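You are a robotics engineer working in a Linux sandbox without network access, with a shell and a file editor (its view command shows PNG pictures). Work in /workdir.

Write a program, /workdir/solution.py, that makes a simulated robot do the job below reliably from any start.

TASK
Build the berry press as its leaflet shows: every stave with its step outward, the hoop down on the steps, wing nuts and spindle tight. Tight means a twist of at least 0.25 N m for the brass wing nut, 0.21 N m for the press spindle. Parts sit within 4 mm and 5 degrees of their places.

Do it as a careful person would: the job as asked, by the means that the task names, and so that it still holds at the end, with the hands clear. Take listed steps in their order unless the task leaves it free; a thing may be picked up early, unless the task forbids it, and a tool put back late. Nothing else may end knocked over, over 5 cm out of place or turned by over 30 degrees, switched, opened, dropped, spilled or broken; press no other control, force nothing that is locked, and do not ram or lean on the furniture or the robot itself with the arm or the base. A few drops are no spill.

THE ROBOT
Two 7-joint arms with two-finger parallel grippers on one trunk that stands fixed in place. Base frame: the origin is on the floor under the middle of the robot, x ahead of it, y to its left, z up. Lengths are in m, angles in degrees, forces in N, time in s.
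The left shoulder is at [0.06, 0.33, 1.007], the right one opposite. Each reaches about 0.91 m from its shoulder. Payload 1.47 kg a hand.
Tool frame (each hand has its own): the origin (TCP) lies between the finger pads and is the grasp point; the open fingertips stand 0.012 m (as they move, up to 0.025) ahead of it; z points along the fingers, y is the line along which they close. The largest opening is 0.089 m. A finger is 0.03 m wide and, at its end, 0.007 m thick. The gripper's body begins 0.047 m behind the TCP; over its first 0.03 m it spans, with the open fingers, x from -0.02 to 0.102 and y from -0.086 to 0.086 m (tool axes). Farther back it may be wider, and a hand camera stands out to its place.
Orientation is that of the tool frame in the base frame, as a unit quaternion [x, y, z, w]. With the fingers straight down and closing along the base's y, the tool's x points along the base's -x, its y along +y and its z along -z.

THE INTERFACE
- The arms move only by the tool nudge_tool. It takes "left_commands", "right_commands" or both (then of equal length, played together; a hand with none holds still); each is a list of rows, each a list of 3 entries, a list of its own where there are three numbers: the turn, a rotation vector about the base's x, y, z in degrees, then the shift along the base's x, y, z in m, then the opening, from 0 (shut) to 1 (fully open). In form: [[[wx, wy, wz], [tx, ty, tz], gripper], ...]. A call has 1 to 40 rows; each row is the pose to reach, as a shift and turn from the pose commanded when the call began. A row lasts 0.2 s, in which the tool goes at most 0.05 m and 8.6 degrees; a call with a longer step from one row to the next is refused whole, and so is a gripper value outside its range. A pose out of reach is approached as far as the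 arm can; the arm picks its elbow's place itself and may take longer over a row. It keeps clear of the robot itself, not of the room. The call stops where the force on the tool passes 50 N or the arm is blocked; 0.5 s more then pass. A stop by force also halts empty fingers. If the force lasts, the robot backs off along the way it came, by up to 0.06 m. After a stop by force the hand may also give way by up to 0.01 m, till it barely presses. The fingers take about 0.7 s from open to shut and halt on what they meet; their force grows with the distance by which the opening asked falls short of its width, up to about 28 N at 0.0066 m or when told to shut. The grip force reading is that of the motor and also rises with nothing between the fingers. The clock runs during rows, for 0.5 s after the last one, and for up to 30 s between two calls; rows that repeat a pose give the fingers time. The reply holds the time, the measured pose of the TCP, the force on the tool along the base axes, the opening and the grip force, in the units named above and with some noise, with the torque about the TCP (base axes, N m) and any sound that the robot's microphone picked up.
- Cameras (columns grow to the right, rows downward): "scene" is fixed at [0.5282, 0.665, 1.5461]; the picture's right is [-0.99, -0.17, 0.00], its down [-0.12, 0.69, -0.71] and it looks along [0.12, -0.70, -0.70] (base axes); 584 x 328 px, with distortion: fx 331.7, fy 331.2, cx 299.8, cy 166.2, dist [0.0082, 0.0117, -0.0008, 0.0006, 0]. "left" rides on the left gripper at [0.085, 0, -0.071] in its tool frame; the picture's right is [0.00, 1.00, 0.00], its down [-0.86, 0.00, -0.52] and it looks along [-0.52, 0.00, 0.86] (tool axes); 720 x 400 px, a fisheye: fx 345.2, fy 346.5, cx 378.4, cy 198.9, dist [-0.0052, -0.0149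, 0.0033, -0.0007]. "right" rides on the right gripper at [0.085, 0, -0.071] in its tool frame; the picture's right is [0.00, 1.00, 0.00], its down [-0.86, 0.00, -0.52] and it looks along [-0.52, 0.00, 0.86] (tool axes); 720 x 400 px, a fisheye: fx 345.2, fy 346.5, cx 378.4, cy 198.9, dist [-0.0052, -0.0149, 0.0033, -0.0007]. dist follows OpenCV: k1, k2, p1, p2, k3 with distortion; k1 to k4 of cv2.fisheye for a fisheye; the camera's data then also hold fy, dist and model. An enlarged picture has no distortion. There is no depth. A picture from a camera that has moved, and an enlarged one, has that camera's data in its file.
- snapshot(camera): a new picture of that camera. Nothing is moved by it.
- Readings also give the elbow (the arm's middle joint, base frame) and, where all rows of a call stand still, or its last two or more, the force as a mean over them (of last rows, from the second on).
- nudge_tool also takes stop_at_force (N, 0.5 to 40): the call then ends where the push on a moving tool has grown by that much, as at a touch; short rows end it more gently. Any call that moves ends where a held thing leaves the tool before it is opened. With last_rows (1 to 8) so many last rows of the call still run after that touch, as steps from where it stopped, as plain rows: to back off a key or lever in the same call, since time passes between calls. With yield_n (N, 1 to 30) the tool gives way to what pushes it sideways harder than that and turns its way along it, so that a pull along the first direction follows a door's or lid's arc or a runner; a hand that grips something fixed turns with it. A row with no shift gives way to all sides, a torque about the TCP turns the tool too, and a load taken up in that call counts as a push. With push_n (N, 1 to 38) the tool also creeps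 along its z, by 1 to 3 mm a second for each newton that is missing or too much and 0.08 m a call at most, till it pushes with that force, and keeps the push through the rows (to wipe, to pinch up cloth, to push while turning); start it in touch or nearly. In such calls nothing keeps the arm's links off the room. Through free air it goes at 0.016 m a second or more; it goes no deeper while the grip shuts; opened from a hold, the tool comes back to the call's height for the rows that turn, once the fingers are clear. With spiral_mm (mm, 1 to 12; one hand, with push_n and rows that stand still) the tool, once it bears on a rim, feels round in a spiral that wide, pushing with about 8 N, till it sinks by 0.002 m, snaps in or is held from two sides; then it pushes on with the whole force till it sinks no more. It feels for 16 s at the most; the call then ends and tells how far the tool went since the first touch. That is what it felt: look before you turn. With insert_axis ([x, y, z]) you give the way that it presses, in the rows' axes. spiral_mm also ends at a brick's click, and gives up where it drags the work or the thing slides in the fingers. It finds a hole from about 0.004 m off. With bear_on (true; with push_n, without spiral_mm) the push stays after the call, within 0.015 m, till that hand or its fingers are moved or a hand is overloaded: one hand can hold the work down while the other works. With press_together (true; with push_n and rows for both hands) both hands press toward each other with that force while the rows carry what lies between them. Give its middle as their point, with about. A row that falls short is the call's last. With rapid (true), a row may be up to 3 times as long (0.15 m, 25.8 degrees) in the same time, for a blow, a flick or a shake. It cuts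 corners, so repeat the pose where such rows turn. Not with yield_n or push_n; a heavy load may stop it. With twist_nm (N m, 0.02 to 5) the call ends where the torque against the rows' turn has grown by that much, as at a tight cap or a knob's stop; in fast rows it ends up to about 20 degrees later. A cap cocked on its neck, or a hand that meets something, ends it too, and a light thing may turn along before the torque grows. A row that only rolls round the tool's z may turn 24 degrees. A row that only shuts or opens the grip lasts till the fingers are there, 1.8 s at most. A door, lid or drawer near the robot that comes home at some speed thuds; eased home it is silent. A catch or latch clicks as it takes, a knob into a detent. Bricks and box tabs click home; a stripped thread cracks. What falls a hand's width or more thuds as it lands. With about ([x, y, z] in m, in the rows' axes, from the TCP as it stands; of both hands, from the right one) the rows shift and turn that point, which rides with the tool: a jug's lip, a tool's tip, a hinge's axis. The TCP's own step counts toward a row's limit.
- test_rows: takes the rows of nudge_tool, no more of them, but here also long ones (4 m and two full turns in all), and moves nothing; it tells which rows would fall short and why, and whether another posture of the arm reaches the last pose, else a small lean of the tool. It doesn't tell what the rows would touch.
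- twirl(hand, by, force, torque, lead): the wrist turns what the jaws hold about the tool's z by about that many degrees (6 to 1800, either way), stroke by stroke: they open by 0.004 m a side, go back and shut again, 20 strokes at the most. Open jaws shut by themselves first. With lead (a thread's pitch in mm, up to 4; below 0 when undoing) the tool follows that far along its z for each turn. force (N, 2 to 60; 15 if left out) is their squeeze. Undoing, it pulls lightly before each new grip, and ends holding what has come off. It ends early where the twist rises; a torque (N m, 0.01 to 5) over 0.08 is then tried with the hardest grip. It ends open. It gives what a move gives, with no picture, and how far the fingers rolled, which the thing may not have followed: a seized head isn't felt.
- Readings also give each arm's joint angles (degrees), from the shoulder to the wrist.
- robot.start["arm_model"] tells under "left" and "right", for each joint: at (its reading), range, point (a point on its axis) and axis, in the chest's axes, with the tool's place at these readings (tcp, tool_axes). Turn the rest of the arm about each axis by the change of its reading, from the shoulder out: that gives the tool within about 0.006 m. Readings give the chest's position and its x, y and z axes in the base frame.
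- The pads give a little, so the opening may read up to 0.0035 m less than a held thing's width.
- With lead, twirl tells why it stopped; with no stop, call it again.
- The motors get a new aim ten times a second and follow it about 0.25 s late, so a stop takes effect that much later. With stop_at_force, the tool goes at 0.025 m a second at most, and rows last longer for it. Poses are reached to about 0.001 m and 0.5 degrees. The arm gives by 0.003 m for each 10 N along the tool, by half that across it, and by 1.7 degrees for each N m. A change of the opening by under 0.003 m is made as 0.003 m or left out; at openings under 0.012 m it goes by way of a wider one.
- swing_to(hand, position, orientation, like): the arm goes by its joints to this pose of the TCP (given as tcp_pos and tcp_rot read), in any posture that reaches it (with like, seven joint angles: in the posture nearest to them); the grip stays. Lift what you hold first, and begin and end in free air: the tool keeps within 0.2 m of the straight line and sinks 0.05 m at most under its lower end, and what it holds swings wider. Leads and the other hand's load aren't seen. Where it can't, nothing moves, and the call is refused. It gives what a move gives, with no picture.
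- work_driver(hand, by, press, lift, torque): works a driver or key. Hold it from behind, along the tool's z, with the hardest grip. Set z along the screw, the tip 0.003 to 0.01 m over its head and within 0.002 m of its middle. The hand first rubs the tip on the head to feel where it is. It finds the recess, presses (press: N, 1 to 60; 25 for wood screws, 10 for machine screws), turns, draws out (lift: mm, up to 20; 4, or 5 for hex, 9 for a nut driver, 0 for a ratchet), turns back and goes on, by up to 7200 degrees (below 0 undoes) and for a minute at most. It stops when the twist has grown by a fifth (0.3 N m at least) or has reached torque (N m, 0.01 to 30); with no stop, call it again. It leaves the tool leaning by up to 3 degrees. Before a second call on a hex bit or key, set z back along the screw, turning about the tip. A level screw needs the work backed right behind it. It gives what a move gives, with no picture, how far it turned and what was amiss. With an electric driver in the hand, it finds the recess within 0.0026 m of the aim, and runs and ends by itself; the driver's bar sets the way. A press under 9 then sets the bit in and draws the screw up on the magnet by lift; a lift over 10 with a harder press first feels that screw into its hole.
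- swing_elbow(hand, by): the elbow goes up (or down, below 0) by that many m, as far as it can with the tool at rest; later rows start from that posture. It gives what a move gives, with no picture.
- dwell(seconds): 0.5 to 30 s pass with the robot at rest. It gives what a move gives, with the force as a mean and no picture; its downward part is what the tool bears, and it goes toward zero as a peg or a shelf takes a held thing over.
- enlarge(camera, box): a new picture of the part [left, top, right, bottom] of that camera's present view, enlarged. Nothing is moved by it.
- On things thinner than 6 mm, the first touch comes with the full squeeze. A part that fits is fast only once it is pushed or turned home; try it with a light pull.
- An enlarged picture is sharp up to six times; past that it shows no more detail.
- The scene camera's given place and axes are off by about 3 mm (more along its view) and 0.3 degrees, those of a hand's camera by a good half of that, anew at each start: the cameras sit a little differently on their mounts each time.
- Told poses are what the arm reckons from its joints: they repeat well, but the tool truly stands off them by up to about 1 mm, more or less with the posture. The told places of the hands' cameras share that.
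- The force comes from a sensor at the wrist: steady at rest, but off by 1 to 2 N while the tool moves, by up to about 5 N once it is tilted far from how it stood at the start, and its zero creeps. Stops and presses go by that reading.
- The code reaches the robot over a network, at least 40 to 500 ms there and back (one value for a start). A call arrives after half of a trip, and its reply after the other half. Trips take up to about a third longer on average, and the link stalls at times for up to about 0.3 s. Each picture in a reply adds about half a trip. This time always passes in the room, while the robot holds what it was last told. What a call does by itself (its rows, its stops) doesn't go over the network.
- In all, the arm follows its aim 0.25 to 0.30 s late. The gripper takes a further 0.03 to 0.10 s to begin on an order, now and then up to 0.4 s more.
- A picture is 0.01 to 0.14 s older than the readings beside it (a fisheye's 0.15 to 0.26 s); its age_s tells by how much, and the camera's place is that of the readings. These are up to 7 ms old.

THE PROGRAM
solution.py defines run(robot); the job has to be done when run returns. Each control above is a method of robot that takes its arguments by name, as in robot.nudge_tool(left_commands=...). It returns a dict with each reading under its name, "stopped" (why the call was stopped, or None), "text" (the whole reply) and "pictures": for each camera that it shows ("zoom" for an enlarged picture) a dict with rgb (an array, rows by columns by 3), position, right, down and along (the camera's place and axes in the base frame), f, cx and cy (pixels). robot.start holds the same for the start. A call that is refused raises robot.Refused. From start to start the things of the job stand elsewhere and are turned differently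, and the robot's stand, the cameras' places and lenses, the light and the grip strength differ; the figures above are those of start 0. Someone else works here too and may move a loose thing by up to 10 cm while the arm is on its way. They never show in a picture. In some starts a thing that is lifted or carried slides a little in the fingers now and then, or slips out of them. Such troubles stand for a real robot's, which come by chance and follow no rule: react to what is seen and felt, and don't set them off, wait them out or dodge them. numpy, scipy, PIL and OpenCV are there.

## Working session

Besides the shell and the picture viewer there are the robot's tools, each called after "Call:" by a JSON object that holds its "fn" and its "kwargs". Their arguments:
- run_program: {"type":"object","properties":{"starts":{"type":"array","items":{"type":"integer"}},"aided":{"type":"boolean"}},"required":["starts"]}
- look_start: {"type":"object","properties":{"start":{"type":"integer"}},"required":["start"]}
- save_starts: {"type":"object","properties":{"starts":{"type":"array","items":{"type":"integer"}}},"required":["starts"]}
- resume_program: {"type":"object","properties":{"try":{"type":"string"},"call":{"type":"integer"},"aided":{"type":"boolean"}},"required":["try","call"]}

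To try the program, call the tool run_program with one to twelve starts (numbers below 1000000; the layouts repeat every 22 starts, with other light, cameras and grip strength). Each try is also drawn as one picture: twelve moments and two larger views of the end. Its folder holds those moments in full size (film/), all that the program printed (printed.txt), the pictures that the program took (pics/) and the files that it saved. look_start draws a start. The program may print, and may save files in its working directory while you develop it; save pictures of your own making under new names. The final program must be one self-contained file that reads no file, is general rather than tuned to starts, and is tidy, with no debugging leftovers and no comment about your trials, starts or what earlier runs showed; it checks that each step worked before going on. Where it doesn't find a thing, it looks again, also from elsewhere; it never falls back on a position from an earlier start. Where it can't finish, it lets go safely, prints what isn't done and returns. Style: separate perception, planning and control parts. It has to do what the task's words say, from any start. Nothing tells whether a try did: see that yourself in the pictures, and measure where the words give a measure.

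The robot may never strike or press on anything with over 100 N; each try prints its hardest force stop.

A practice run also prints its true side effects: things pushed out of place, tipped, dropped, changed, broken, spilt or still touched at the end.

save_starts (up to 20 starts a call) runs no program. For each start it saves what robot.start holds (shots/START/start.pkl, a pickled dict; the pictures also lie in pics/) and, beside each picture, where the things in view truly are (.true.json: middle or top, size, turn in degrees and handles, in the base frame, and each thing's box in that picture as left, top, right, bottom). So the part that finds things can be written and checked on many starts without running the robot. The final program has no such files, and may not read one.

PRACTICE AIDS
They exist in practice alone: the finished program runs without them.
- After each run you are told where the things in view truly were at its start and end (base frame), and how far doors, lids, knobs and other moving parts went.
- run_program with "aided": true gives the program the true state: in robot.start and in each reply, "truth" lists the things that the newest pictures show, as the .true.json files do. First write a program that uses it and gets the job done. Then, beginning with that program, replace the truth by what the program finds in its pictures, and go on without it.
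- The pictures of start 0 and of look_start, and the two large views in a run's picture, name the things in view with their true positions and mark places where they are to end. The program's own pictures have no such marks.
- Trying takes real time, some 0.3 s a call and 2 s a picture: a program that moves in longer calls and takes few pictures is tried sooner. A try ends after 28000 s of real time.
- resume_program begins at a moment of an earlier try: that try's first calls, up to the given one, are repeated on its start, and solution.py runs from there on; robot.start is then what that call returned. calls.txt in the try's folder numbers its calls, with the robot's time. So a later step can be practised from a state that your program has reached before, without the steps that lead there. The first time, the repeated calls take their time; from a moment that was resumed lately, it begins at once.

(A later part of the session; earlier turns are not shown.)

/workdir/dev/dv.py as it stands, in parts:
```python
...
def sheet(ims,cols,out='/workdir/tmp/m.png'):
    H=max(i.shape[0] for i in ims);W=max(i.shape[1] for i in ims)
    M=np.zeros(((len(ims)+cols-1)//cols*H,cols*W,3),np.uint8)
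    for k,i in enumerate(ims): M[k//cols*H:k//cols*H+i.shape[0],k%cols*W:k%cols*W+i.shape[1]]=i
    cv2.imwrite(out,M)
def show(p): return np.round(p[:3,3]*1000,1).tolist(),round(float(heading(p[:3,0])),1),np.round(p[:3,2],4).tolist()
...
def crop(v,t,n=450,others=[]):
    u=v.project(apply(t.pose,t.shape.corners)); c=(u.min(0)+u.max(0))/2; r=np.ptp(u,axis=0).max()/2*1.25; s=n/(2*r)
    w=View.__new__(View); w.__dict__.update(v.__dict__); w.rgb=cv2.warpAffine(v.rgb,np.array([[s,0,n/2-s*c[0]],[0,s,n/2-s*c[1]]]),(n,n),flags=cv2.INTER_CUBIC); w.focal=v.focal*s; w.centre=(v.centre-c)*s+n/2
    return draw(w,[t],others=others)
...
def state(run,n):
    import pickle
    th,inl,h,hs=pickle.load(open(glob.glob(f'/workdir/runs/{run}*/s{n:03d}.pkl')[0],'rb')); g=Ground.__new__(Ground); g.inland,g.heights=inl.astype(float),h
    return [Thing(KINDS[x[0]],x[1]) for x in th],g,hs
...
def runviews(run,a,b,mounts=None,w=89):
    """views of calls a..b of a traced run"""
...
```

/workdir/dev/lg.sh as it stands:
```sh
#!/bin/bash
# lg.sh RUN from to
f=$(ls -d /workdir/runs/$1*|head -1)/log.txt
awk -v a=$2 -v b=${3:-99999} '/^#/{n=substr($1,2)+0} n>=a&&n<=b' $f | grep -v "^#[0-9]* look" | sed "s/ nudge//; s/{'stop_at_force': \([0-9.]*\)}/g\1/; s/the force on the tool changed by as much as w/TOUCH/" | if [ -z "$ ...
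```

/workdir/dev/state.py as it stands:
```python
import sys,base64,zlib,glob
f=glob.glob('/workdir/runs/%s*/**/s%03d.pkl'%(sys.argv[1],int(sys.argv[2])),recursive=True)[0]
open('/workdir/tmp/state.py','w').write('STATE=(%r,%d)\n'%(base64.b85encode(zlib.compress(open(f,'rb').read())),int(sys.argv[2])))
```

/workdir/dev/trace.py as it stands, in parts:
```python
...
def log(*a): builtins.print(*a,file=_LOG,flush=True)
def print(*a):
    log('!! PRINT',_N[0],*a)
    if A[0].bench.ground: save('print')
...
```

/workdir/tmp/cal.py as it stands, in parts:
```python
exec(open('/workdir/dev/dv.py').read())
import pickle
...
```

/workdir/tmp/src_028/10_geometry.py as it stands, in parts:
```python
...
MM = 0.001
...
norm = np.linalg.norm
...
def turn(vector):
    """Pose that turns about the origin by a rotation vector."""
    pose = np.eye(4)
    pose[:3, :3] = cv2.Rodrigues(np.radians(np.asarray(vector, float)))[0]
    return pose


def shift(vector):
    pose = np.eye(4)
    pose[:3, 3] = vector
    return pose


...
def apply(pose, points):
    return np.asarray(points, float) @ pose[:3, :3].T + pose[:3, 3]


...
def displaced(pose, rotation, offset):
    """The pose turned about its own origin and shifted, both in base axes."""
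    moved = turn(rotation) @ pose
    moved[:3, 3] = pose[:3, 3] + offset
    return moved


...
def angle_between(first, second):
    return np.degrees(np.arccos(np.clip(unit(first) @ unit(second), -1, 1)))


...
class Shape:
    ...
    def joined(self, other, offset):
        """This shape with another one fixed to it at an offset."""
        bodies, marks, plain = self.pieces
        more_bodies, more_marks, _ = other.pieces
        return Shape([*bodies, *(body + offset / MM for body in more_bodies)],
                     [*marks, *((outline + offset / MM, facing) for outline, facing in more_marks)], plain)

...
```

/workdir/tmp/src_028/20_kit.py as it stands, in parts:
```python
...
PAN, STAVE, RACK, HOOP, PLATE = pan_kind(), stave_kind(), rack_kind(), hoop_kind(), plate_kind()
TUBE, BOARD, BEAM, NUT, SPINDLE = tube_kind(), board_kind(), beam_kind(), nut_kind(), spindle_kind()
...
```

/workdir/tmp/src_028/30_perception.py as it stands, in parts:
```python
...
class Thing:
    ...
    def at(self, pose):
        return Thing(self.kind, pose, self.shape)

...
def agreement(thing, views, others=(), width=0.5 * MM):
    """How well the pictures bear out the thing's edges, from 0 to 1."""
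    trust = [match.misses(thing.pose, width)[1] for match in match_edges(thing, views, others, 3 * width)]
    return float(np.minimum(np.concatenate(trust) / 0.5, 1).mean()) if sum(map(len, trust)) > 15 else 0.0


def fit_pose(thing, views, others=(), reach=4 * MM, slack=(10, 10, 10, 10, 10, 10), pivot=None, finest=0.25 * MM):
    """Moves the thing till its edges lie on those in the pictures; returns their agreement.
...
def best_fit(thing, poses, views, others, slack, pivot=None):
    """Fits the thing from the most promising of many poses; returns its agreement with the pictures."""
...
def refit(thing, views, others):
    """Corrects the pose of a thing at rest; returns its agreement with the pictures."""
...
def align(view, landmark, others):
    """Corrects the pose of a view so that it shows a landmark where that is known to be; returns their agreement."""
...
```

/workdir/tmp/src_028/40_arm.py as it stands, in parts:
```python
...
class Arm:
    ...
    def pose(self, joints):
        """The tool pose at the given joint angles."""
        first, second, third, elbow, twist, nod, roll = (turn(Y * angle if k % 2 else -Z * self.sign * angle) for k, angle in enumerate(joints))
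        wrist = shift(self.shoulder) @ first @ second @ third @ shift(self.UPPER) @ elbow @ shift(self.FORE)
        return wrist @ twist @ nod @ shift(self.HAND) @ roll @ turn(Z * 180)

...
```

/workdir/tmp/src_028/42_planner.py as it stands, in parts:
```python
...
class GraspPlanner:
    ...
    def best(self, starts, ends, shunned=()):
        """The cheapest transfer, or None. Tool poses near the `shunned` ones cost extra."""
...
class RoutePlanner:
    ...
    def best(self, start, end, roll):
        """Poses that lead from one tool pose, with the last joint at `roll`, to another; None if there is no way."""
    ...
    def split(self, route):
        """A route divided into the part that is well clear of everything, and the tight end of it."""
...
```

```bash
cd /workdir && cat > dev/stats.py <<'E'
import glob,re,collections,sys,numpy as np
S=collections.defaultdict(list); C=collections.Counter(); n=0
for d in sorted(sum((glob.glob('runs/%s*'%p) for p in sys.argv[1:]),[])):
    L=open(d+'/log.txt').read().split('\n'); n+=1; kind=None
    for i,l in enumerate(L):
        m=re.match(r'    (refit|held|seated) (\D+) \(.*score ([\d.]+)',l)
        if m: S[m[1],m[2]].append(float(m[3])); kind=m[2]
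        if 'spiral' in l: C['spiral '+kind]+=1
        if 'TANGLED' in l and 'nudge' in l and not any('TANGLED' in x for x in L[i-4:i]): C['tangle']+=1
        if 'at its end' in l: C['joint end']+=1; print(d,L[i-1][:60],l[60:150])
        if l.startswith('!! PRINT'): C[l.split(' ',3)[3][:60]]+=1
print(n,'runs')
for k in sorted(S): print(*k,len(S[k]),'low',np.sort(S[k])[:9],'med',np.median(S[k]))
for k,v in C.most_common(): print(v,k)
E
python dev/stats.py 023 025 027 028; dev/lg.sh 028_start112 410 420
```

```text
runs/023_start71 #370 t811 nudge l 16 {'push_n': 4, 'twist_nm': 0.15} (550.0   can: row 16 (row 16: joint 7 at its end (1 is at the shoulder); short by 0.0 m and 4.0 de
runs/023_start71 #375 t826 nudge l 16 {'push_n': 4, 'twist_nm': 0.15} (549.9   can: row 16 (row 16: joint 7 at its end (1 is at the shoulder); short by 0.0 m and 2.0 de
runs/023_start71 #380 t841 nudge l 16 {'push_n': 4, 'twist_nm': 0.15} (549.4   can: row 16 (row 16: joint 7 at its end (1 is at the shoulder); short by 0.0 m and 2.0 de
runs/023_start73 #359 t796 nudge l 13 {'push_n': 4, 'twist_nm': 0.15} (551.2   can: row 13 (row 13: joint 7 at its end (1 is at the shoulder); short by 0.0 m and 3.0 de
runs/023_start73 #364 t810 nudge l 16 {'push_n': 4, 'twist_nm': 0.15} (551.1   can: row 16 (row 16: joint 7 at its end (1 is at the shoulder); short by 0.0 m and 2.0 de
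runs/023_start73 #369 t823 nudge l 16 {'push_n': 4, 'twist_nm': 0.15} (551.7   can: row 16 (row 16: joint 7 at its end (1 is at the shoulder); short by 0.0 m and 1.0 de
runs/023_start74 #541 t1378 nudge l 16 {'push_n': 4, 'twist_nm': 0.15} (545.1  can: row 16 (row 16: joint 7 at its end (1 is at the shoulder); short by 0.0 m and 5.0 de
runs/023_start74 #546 t1391 nudge l 16 {'push_n': 4, 'twist_nm': 0.15} (546.1  can: row 16 (row 16: joint 7 at its end (1 is at the shoulder); short by 0.0 m and 3.0 de
runs/023_start74 #551 t1404 nudge l 16 {'push_n': 4, 'twist_nm': 0.15} (545.9  can: row 16 (row 16: joint 7 at its end (1 is at the shoulder); short by 0.0 m and 2.0 de
runs/027_start90 #387 t876 nudge l 16 {'push_n': 4, 'twist_nm': 0.15} (544.8   can: row 16 (row 16: joint 7 at its end (1 is at the shoulder); short by 0.0 m and 1.0 de
runs/027_start90 #392 t890 nudge l 16 {'push_n': 4, 'twist_nm': 0.15} (545.5   can: row 16 (row 16: joint 7 at its end (1 is at the shoulder); short by 0.0 m and 1.0 de
runs/028_start114 #351 t862 nudge l 11 {'push_n': 4, 'twist_nm': 0.15} (545.9   can: row 11 (row 11: joint 7 at its end (1 is at the shoulder); short by 0.0 m and 3.0 de
runs/028_start114 #356 t876 nudge l 16 {'push_n': 4, 'twist_nm': 0.15} (546.3   can: row 16 (row 16: joint 7 at its end (1 is at the shoulder); short by 0.0 m and 5.0 de
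runs/028_start114 #361 t891 nudge l 16 {'push_n': 4, 'twist_nm': 0.15} (546.7   can: row 16 (row 16: joint 7 at its end (1 is at the shoulder); short by 0.0 m and 2.0 de
runs/028_start114 #366 t906 nudge l 16 {'push_n': 4, 'twist_nm': 0.15} (546.6   can: row 16 (row 16: joint 7 at its end (1 is at the shoulder); short by 0.0 m and 1.0 de
runs/028_start115 #190 t440 nudge l 19  (673.4 82.2 995.2 y-72.0 t0.2) F 0.0 -  can: row 16 (row 16: joint 1 at its end (1 is at the shoulder); short by 0.014 m and 3.0 
runs/028_start115 #191 t442 nudge l 11 {'stop_at_force': 15} (672.5 83.3 1003.  can: row 4 (row 4: joint 1 at its end (1 is at the shoulder); short by 0.003 m and 0.0 de
runs/028_start116 #358 t816 nudge l 11 {'push_n': 4, 'twist_nm': 0.15} (547.0   can: row 11 (row 11: joint 7 at its end (1 is at the shoulder); short by 0.0 m and 2.0 de
runs/028_start116 #368 t845 nudge l 16 {'push_n': 4, 'twist_nm': 0.15} (544.9   can: row 16 (row 16: joint 7 at its end (1 is at the shoulder); short by 0.0 m and 1.0 de
runs/028_start118 #355 t768 nudge l 11 {'push_n': 4, 'twist_nm': 0.15} (558.7   can: row 11 (row 11: joint 7 at its end (1 is at the shoulder); short by 0.0 m and 1.0 de
runs/028_start118 #360 t781 nudge l 16 {'push_n': 4, 'twist_nm': 0.15} (559.0   can: row 16 (row 16: joint 7 at its end (1 is at the shoulder); short by 0.0 m and 2.0 de
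runs/028_start118 #365 t794 nudge l 16 {'push_n': 4, 'twist_nm': 0.15} (558.3   can: row 16 (row 16: joint 7 at its end (1 is at the shoulder); short by 0.0 m and 1.0 de
runs/028_start118 #370 t809 nudge l 16 {'push_n': 4, 'twist_nm': 0.15} (558.5   can: row 16 (row 16: joint 7 at its end (1 is at the shoulder); short by 0.0 m and 1.0 de
36 runs
held beam 71 low [0.72 0.72 0.73 0.82 0.83 0.83 0.83 0.83 0.84] med 0.92
held hoop 54 low [0.56 0.64 0.68 0.71 0.76 0.76 0.77 0.78 0.79] med 0.855
held plate 34 low [0.65 0.7  0.71 0.71 0.73 0.73 0.74 0.75 0.76] med 0.78
held spindle 47 low [0.61 0.62 0.66 0.72 0.73 0.74 0.75 0.75 0.75] med 0.83
held stave 446 low [0.68 0.71 0.72 0.75 0.75 0.76 0.76 0.76 0.77] med 0.87
held tube 71 low [0.74 0.76 0.77 0.78 0.78 0.78 0.78 0.79 0.8 ] med 0.84
held wing nut 73 low [0.57 0.59 0.61 0.66 0.68 0.7  0.73 0.75 0.75] med 0.89
refit beam 70 low [0.91 0.91 0.91 0.92 0.92 0.93 0.93 0.93 0.93] med 0.95
refit hoop 36 low [0.57 0.64 0.66 0.72 0.78 0.82 0.83 0.85 0.85] med 0.875
refit pan 38 low [0.63 0.71 0.72 0.74 0.74 0.75 0.75 0.76 0.76] med 0.8
refit plate 36 low [0.56 0.62 0.62 0.73 0.75 0.8  0.82 0.82 0.85] med 0.91
refit spindle 68 low [0.31 0.39 0.4  0.43 0.43 0.44 0.45 0.45 0.46] med 0.73
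refit stave 450 low [0.43 0.5  0.8  0.82 0.82 0.82 0.82 0.82 0.83] med 0.92
refit tube 70 low [0.3  0.62 0.67 0.7  0.75 0.91 0.93 0.94 0.94] med 0.98
refit wing nut 83 low [0.03 0.28 0.29 0.38 0.58 0.6  0.66 0.88 0.94] med 0.98
seated beam 33 low [0.84 0.84 0.85 0.86 0.86 0.86 0.86 0.87 0.87] med 0.89
seated hoop 33 low [0.61 0.63 0.64 0.67 0.68 0.7  0.7  0.72 0.72] med 0.79
seated plate 34 low [0.45 0.58 0.78 0.8  0.83 0.83 0.84 0.84 0.84] med 0.87
seated spindle 106 low [0.38 0.43 0.46 0.47 0.47 0.47 0.48 0.48 0.49] med 0.83
seated stave 414 low [0.62 0.67 0.67 0.72 0.74 0.75 0.75 0.76 0.76] med 0.88
seated tube 67 low [0.78 0.79 0.8  0.8  0.81 0.82 0.84 0.84 0.84] med 0.9
seated wing nut 198 low [0.55 0.55 0.71 0.71 0.73 0.73 0.73 0.75 0.75] med 0.845
32 tangle
31 The berry press is built.
23 joint end
15 spiral stave
15 Setback: the hand was held up on its way.
12 Setback: the spindle needs another grasp.
12 Setback: the spindle is not where it was.
10 spiral wing nut
8 Setback: the fingers did not get round the spindle.
6 Setback: the wing nut is not where it was.
6 Setback: the fingers did not get round the wing nut.
5 spiral beam
5 spiral spindle
4 spiral tube
2 Setback: the hoop slipped out of the fingers.
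2 Setback: the fingers did not get round the plate.
1 Setback: the fingers did not get round the stave.
1 Setback: stave 5 did not go in.
1 Setback: stave 12 did not go in.
1 Setback: stave 8 did not go in.
1 Setback: the stave is not where it was.
1 Setback: stave 7 did not go in.
1 Setback: tube 1 is not seen in its place.
1 Setback: the tube needs another grasp.
1 Setback: the tube is not where it was.
1 Setback: wing nut 2 did not go in.
1 Setback: the wing nut needs another grasp.
1 Stopped, because the hand was held up on its way. Not done: 
1 Setback: the hoop needs another grasp.
1 Setback: plate is not seen in its place.
1 Stopped, because a step did not come off. Not done: stave 12
1 Setback: the spindle slipped out of the fingers.
1 Stopped, because the spindle is not to be found. Not done: s
1 Setback: the tube slipped out of the fingers.
1 Setback: the fingers did not get round the beam.
1 Setback: the wing nut slipped out of the fingers.
1 Setback: the arm does not reach that far.
1 Setback: the stave slipped out of the fingers.
1 Stopped, because a step did not come off. Not done: stave 7,
1 Setback: spindle is not seen in its place.
1 Stopped, because the fingers did not get round the spindle. 
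#410 t906 r 6  (577.1 -400.7 808.9 y7.2 t0.4) F 0.4 0.3 0.5 w20.1 j7 -39  
#411 t911 r 17  (667.4 -54.0 962.8 y20.3 t0.2) F 0.6 0.4 0.0 w20.1 j7 -8  
    register pan (610.1 40.9 739.0 y-59.5 t0.0) moved -0.7 -1.8 -0.7 rot 0.0 0.0 0.2 score 0.90  TRUTH d -1.1 -1.0 -0.5 dyaw 0.5 tilt 0
    align pan moved 0.8 0.8 -0.7 rot 0.03 0.13 -0.14 score 0.83
    held wing nut (666.6 -54.5 933.9 y20.2 t2.2) moved -1.3 -0.6 -0.4 rot 1.0 -2.0 -0.0 score 0.84 0.94 0.59 
#414 t913 r 2  (669.0 -54.6 963.5 y20.3 t2.4) F 0.4 0.4 0.5 w20.1 j7 -7  
#415 t916 r 12 g5 (669.0 -54.7 927.4 y20.4 t2.2) F 0.5 0.1 1.0 w20.1 j7 -9  TOUCH
#416 t918 r 2  (669.0 -54.7 927.5 y20.4 t2.2) F 0.6 0.5 0.9 w34.0 j7 -9  
!! PRINT 416 Setback: the arm does not reach that far.
#417 t921 r 16  (544.8 4.4 1051.3 y0.0 t38.3) F 0.3 0.4 0.9 w88.4 j7 36  
#419 t924 r 10  (650.6 -125.8 1055.8 y0.1 t30.9) F 0.5 0.1 1.0 w88.4 j7 13  
    register pan (611.6 40.9 739.4 y-59.6 t0.0) moved 1.5 0.0 0.4 rot 0.0 0.0 -0.1 score 0.85  TRUTH d 0.4 -0.9 -0.1 dyaw 0.4 tilt 0
    seated wing nut (667.7 -55.7 898.7 y20.2 t0.1) moved -0.6 0.1 8.3 rot -0.0 -0.0 79.8 score 0.86 0.00 0.00 
    TRACK wing nut * (667.6 -55.7 898.8 y20.2 t0.0) moved -0.1 -0.0 0.1 like 0.83 
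== SAVE 420 install wing nut 2 real 1272 cpu 90
```

```bash
cd /workdir && export OMP_NUM_THREADS=1 && cat > dev/cases.py <<'E'
exec(open('/workdir/dev/dv.py').read())
import re,pickle
JOINED=PAN.shape.joined(BEAM.shape,Z*.129)
def cases(what,kindname,prefixes=('027','028'),limit=9):
    """yields (label, thing, views, things) for traced fits"""
    for d in sorted(sum((glob.glob('/workdir/runs/%s*'%p) for p in prefixes),[])):
        run=d.split('/')[-1]; n=0; last=None; fresh=False; c=0; ss=sorted(int(f[-7:-4]) for f in glob.glob(d+'/s*.pkl')); prev=''; used=set()
        for l in open(d+'/log.txt'):
            m=re.match(r'#(\d+)',l)
            if m: n=int(m[1])
            m=re.match(r'    %s %s \((\S+) (\S+) (\S+) y(\S+) t(\S+)\) moved (\S+) (\S+) (\S+) rot (\S+) (\S+) (\S+) score (\S+)'%(what,kindname),l)
            if m and c<limit:
                a=np.array(m.groups(),float); s=max(x for x in ss if x<n); th,g,hs=state(run,s)
                if not any(t.kind is BEAM for t in th): th[0].shape=JOINED
                raw=pickle.load(open(f'{d}/s{s:03d}.pkl','rb'))[0]
                same=[t for t,x in zip(th,raw) if t.kind.name==kindname and not x[2]]
                if what=='refit' and s not in used:
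                    used.add(s); t=min(same,key=lambda t:norm(t.pose[:3,3]-a[:3]*MM)); c+=1
                    yield f'{run[:3]}/{run[9:]}#{n}',t,runviews(run,n,n),th,a[-1]
                if what=='held' and 'align' in prev:
                    t=same[0]; t.pose=shift(a[:3]*MM)@turn(Z*a[3]); w=runviews(run,n-1,n); w[1].fingers.append(w[0].fingers[0]); align(w[1],th[0],th); c+=1
                    yield f'{run[:3]}/{run[9:]}#{n}',t,w,th,a[-1]
            prev=l
def label(im,s): cv2.putText(im,s,(3,14),0,.45,(255,255,0),1,cv2.LINE_AA); return im
E
cat > tmp/t4.py <<'E'
exec(open('dev/cases.py').read())
ims=[];rng=np.random.default_rng(0); best={}
for name,t,vs,th,s0 in cases('refit','spindle',limit=3):
    o=[x for x in th if x is not t]; p0=t.pose; T=time.time(); s1=refit(t,vs,th); T=time.time()-T; p1=t.pose; s=agreement(t,vs,o)
    for r in range(8):
        u=t.at(t.pose); k=(1,.5)[r%2]
        r_=best_fit(u,[displaced(t.pose,rng.normal(0,8*k,3),rng.normal(0,4*k*MM,3)) for _ in range(60)],vs,o,(5,5,5,8,8,8))
        if r_>s: s,t.pose=r_,u.pose
    best[name]=t.pose
    print(name,'log %.2f now %.2f best %.2f'%(s0,s1,s),'err %.1f'%(norm(apply(t.pose-p1,t.shape.corners),axis=1).max()*1000),'prior err %.1f'%(norm(apply(t.pose-p0,t.shape.corners),axis=1).max()*1000),show(t.pose)[0],'%.1fs'%T,flush=True)
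    ims.append(label(crop(vs[0],t,200,th),name+' %.2f'%s))
sheet(ims,7); pickle.dump(best,open('tmp/best_refit.pkl','wb'))
E
python tmp/t4.py
```

```text
027/104#466 log 0.73 now 0.73 best 0.74 err 5.2 prior err 5.0 [674.5, -489.4, 753.8] 0.2s
027/108#482 log 0.75 now 0.75 best 0.76 err 5.1 prior err 5.2 [622.1, -266.7, 763.8] 0.2s
027/125#481 log 0.96 now 0.96 best 0.97 err 5.9 prior err 6.1 [519.5, -367.9, 751.8] 0.2s
027/132#501 log 0.75 now 0.75 best 0.80 err 6.4 prior err 4.6 [646.4, -406.8, 764.2] 0.2s
027/154#477 log 0.88 now 0.88 best 0.89 err 0.4 prior err 3.4 [645.9, -407.7, 763.8] 0.2s
027/89#469 log 0.45 now 0.45 best 0.83 err 14.9 prior err 9.9 [834.3, -416.0, 755.8] 0.1s
027/89#476 log 0.71 now 0.55 best 0.81 err 15.9 prior err 14.7 [834.4, -416.0, 755.0] 0.1s
027/89#495 log 0.87 now 0.78 best 0.88 err 3.2 prior err 18.6 [832.7, -410.5, 755.6] 0.2s
027/90#482 log 0.49 now 0.49 best 0.61 err 5.2 prior err 7.4 [562.5, -334.8, 763.0] 0.2s
027/90#488 log 0.87 now 0.73 best 0.86 err 16.4 prior err 20.3 [562.8, -334.8, 763.5] 0.2s
027/91#501 log 0.89 now 0.89 best 0.89 err 2.5 prior err 3.2 [691.6, -144.4, 750.4] 0.2s
027/99#472 log 0.67 now 0.67 best 0.72 err 10.2 prior err 5.4 [872.9, -315.0, 749.4] 0.2s
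028/111#472 log 0.75 now 0.75 best 0.79 err 19.1 prior err 9.7 [832.3, -420.1, 755.2] 0.2s
028/111#474 log 0.69 now 0.69 best 0.82 err 20.1 prior err 23.5 [832.2, -420.3, 755.3] 0.2s
028/111#486 log 0.70 now 0.21 best 0.55 err 52.2 prior err 50.2 [811.3, -419.4, 757.6] 0.2s
028/112#472 log 0.44 now 0.44 best 0.57 err 5.1 prior err 5.5 [562.7, -336.3, 762.2] 0.2s
028/112#478 log 0.87 now 0.74 best 0.76 err 11.0 prior err 11.1 [562.9, -336.3, 763.0] 0.2s
028/114#456 log 0.90 now 0.90 best 0.90 err 0.7 prior err 3.7 [571.1, -379.6, 752.2] 0.2s
028/116#464 log 0.75 now 0.75 best 0.77 err 16.0 prior err 3.4 [738.8, -342.9, 753.5] 0.2s
028/116#467 log 0.82 now 0.82 best 0.91 err 13.5 prior err 13.7 [740.5, -342.7, 753.9] 0.2s
028/117#480 log 0.83 now 0.83 best 0.85 err 0.8 prior err 9.8 [570.1, -309.1, 760.8] 0.2s
028/118#460 log 0.73 now 0.72 best 0.77 err 8.1 prior err 22.1 [806.5, -369.2, 749.5] 0.2s
028/118#462 log 0.75 now 0.75 best 0.77 err 4.9 prior err 5.2 [806.4, -369.6, 749.3] 0.2s
028/118#488 log 0.47 now 0.50 best 0.91 err 21.8 prior err 22.4 [600.2, 46.8, 943.5] 0.1s
028/119#469 log 0.68 now 0.68 best 0.81 err 9.8 prior err 7.0 [900.9, -309.9, 754.7] 0.2s
028/119#471 log 0.79 now 0.79 best 0.79 err 1.2 prior err 4.5 [900.1, -309.7, 752.8] 0.2s
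028/119#498 log 0.87 now 0.87 best 0.88 err 1.6 prior err 5.1 [596.8, -434.2, 751.9] 0.2s
028/120#470 log 0.79 now 0.79 best 0.84 err 3.1 prior err 5.5 [664.8, -427.9, 751.6] 0.2s
```

View /workdir/tmp/m.png

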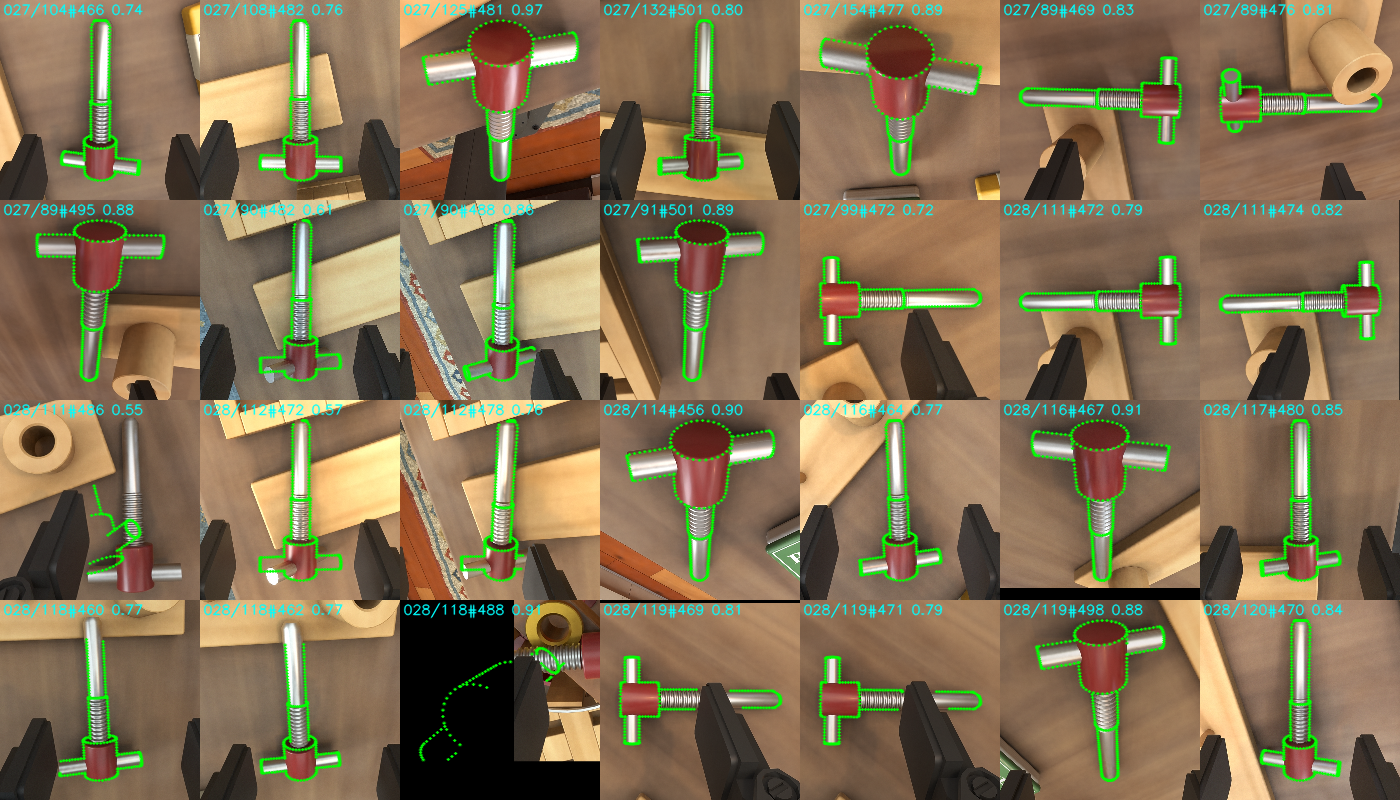

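```bash
cd /workdir && export OMP_NUM_THREADS=1 && cat > tmp/t5.py <<'E'
exec(open('dev/cases.py').read())
ims=[];rng=np.random.default_rng(0); out=[]
for kind,lim in (('spindle',1),('wing nut',1),('stave',1)):
  for name,t,vs,th,s0 in cases('held',kind,limit=lim):
    o=[x for x in th if x is not t]; s=fit_pose(t,vs,o,slack=(2,2,2,3,3,3))
    for r in range(5):
        u=t.at(t.pose); k=(1,.5)[r%2]
        r_=best_fit(u,[displaced(t.pose,rng.normal(0,5*k,3),rng.normal(0,2*k*MM,3)) for _ in range(60)] if r!=2 else [t.pose@turn(Z*a) for a in range(0,180,10)],vs,o,(3,3,3,5,5,5))
        if r_>s: s,t.pose=r_,u.pose
    print(kind,name,'log %.2f best %.2f'%(s0,s),'tilt %.1f'%angle_between(t.pose[:3,2],Z),flush=True)
    out.append((kind,name,t.pose,s))
    if kind=='spindle': ims.append(label(crop(vs[1],t,240,th),name+' %.2f'%s))
sheet(ims,6); pickle.dump(out,open('tmp/best_held.pkl','wb'))
E
python tmp/t5.py | paste - - -
```

```text
spindle 027/104#473 log 0.91 best 0.91 tilt 0.9	spindle 027/108#490 log 0.78 best 0.83 tilt 1.4	spindle 027/125#488 log 0.88 best 0.89 tilt 3.0
spindle 027/132#508 log 0.84 best 0.76 tilt 5.7	spindle 027/154#484 log 0.79 best 0.82 tilt 0.5	spindle 027/89#506 log 0.61 best 0.84 tilt 0.7
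spindle 027/90#495 log 0.66 best 0.92 tilt 1.5	spindle 027/91#508 log 0.82 best 0.87 tilt 0.5	spindle 027/99#495 log 0.84 best 0.90 tilt 0.1
spindle 028/111#500 log 0.79 best 0.81 tilt 1.5	spindle 028/112#485 log 0.81 best 0.82 tilt 2.7	spindle 028/114#463 log 0.88 best 0.88 tilt 0.5
spindle 028/116#474 log 0.86 best 0.88 tilt 10.0	spindle 028/117#488 log 0.91 best 0.93 tilt 3.5	spindle 028/118#469 log 0.62 best 0.92 tilt 7.9
spindle 028/119#505 log 0.92 best 0.92 tilt 0.7	spindle 028/120#478 log 0.72 best 0.79 tilt 1.0	wing nut 027/104#343 log 0.92 best 0.92 tilt 0.6
wing nut 027/108#348 log 0.91 best 0.91 tilt 0.4	wing nut 027/125#343 log 0.88 best 0.90 tilt 1.1	wing nut 027/132#353 log 0.96 best 0.99 tilt 1.8
wing nut 027/154#337 log 0.95 best 0.97 tilt 2.6	wing nut 027/89#337 log 0.93 best 0.95 tilt 1.5	wing nut 027/90#350 log 0.94 best 0.95 tilt 7.7
wing nut 027/91#376 log 0.92 best 0.93 tilt 0.9	wing nut 027/99#348 log 0.95 best 0.97 tilt 0.7	wing nut 028/111#341 log 0.86 best 0.86 tilt 1.3
wing nut 028/112#346 log 0.94 best 0.93 tilt 0.5	wing nut 028/114#334 log 0.92 best 0.93 tilt 2.8	wing nut 028/116#341 log 0.93 best 0.88 tilt 2.8
wing nut 028/117#340 log 0.87 best 0.90 tilt 1.1	wing nut 028/118#338 log 0.95 best 0.94 tilt 3.3	wing nut 028/119#348 log 0.96 best 0.89 tilt 1.7
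wing nut 028/120#349 log 0.93 best 0.92 tilt 0.6	stave 027/104#63 log 0.83 best 0.84 tilt 0.4	stave 027/108#63 log 0.86 best 0.88 tilt 0.4
stave 027/125#62 log 0.82 best 0.90 tilt 0.2	stave 027/132#63 log 0.88 best 0.88 tilt 0.2	stave 027/154#63 log 0.90 best 0.87 tilt 0.3
stave 027/89#63 log 0.93 best 0.91 tilt 0.5	stave 027/90#62 log 0.90 best 0.89 tilt 0.3	stave 027/91#63 log 0.80 best 0.85 tilt 0.2
stave 027/99#73 log 0.88 best 0.88 tilt 1.1	stave 028/111#63 log 0.83 best 0.87 tilt 0.4	stave 028/112#62 log 0.89 best 0.91 tilt 0.6
stave 028/114#62 log 0.88 best 0.81 tilt 0.4	stave 028/115#62 log 0.87 best 0.92 tilt 0.8	stave 028/116#62 log 0.89 best 0.90 tilt 0.8
stave 028/117#62 log 0.93 best 0.94 tilt 0.7	stave 028/118#63 log 0.88 best 0.93 tilt 0.9	stave 028/119#62 log 0.88 best 0.84 tilt 0.7
stave 028/120#62 log 0.91 best 0.93 tilt 0.3		
```

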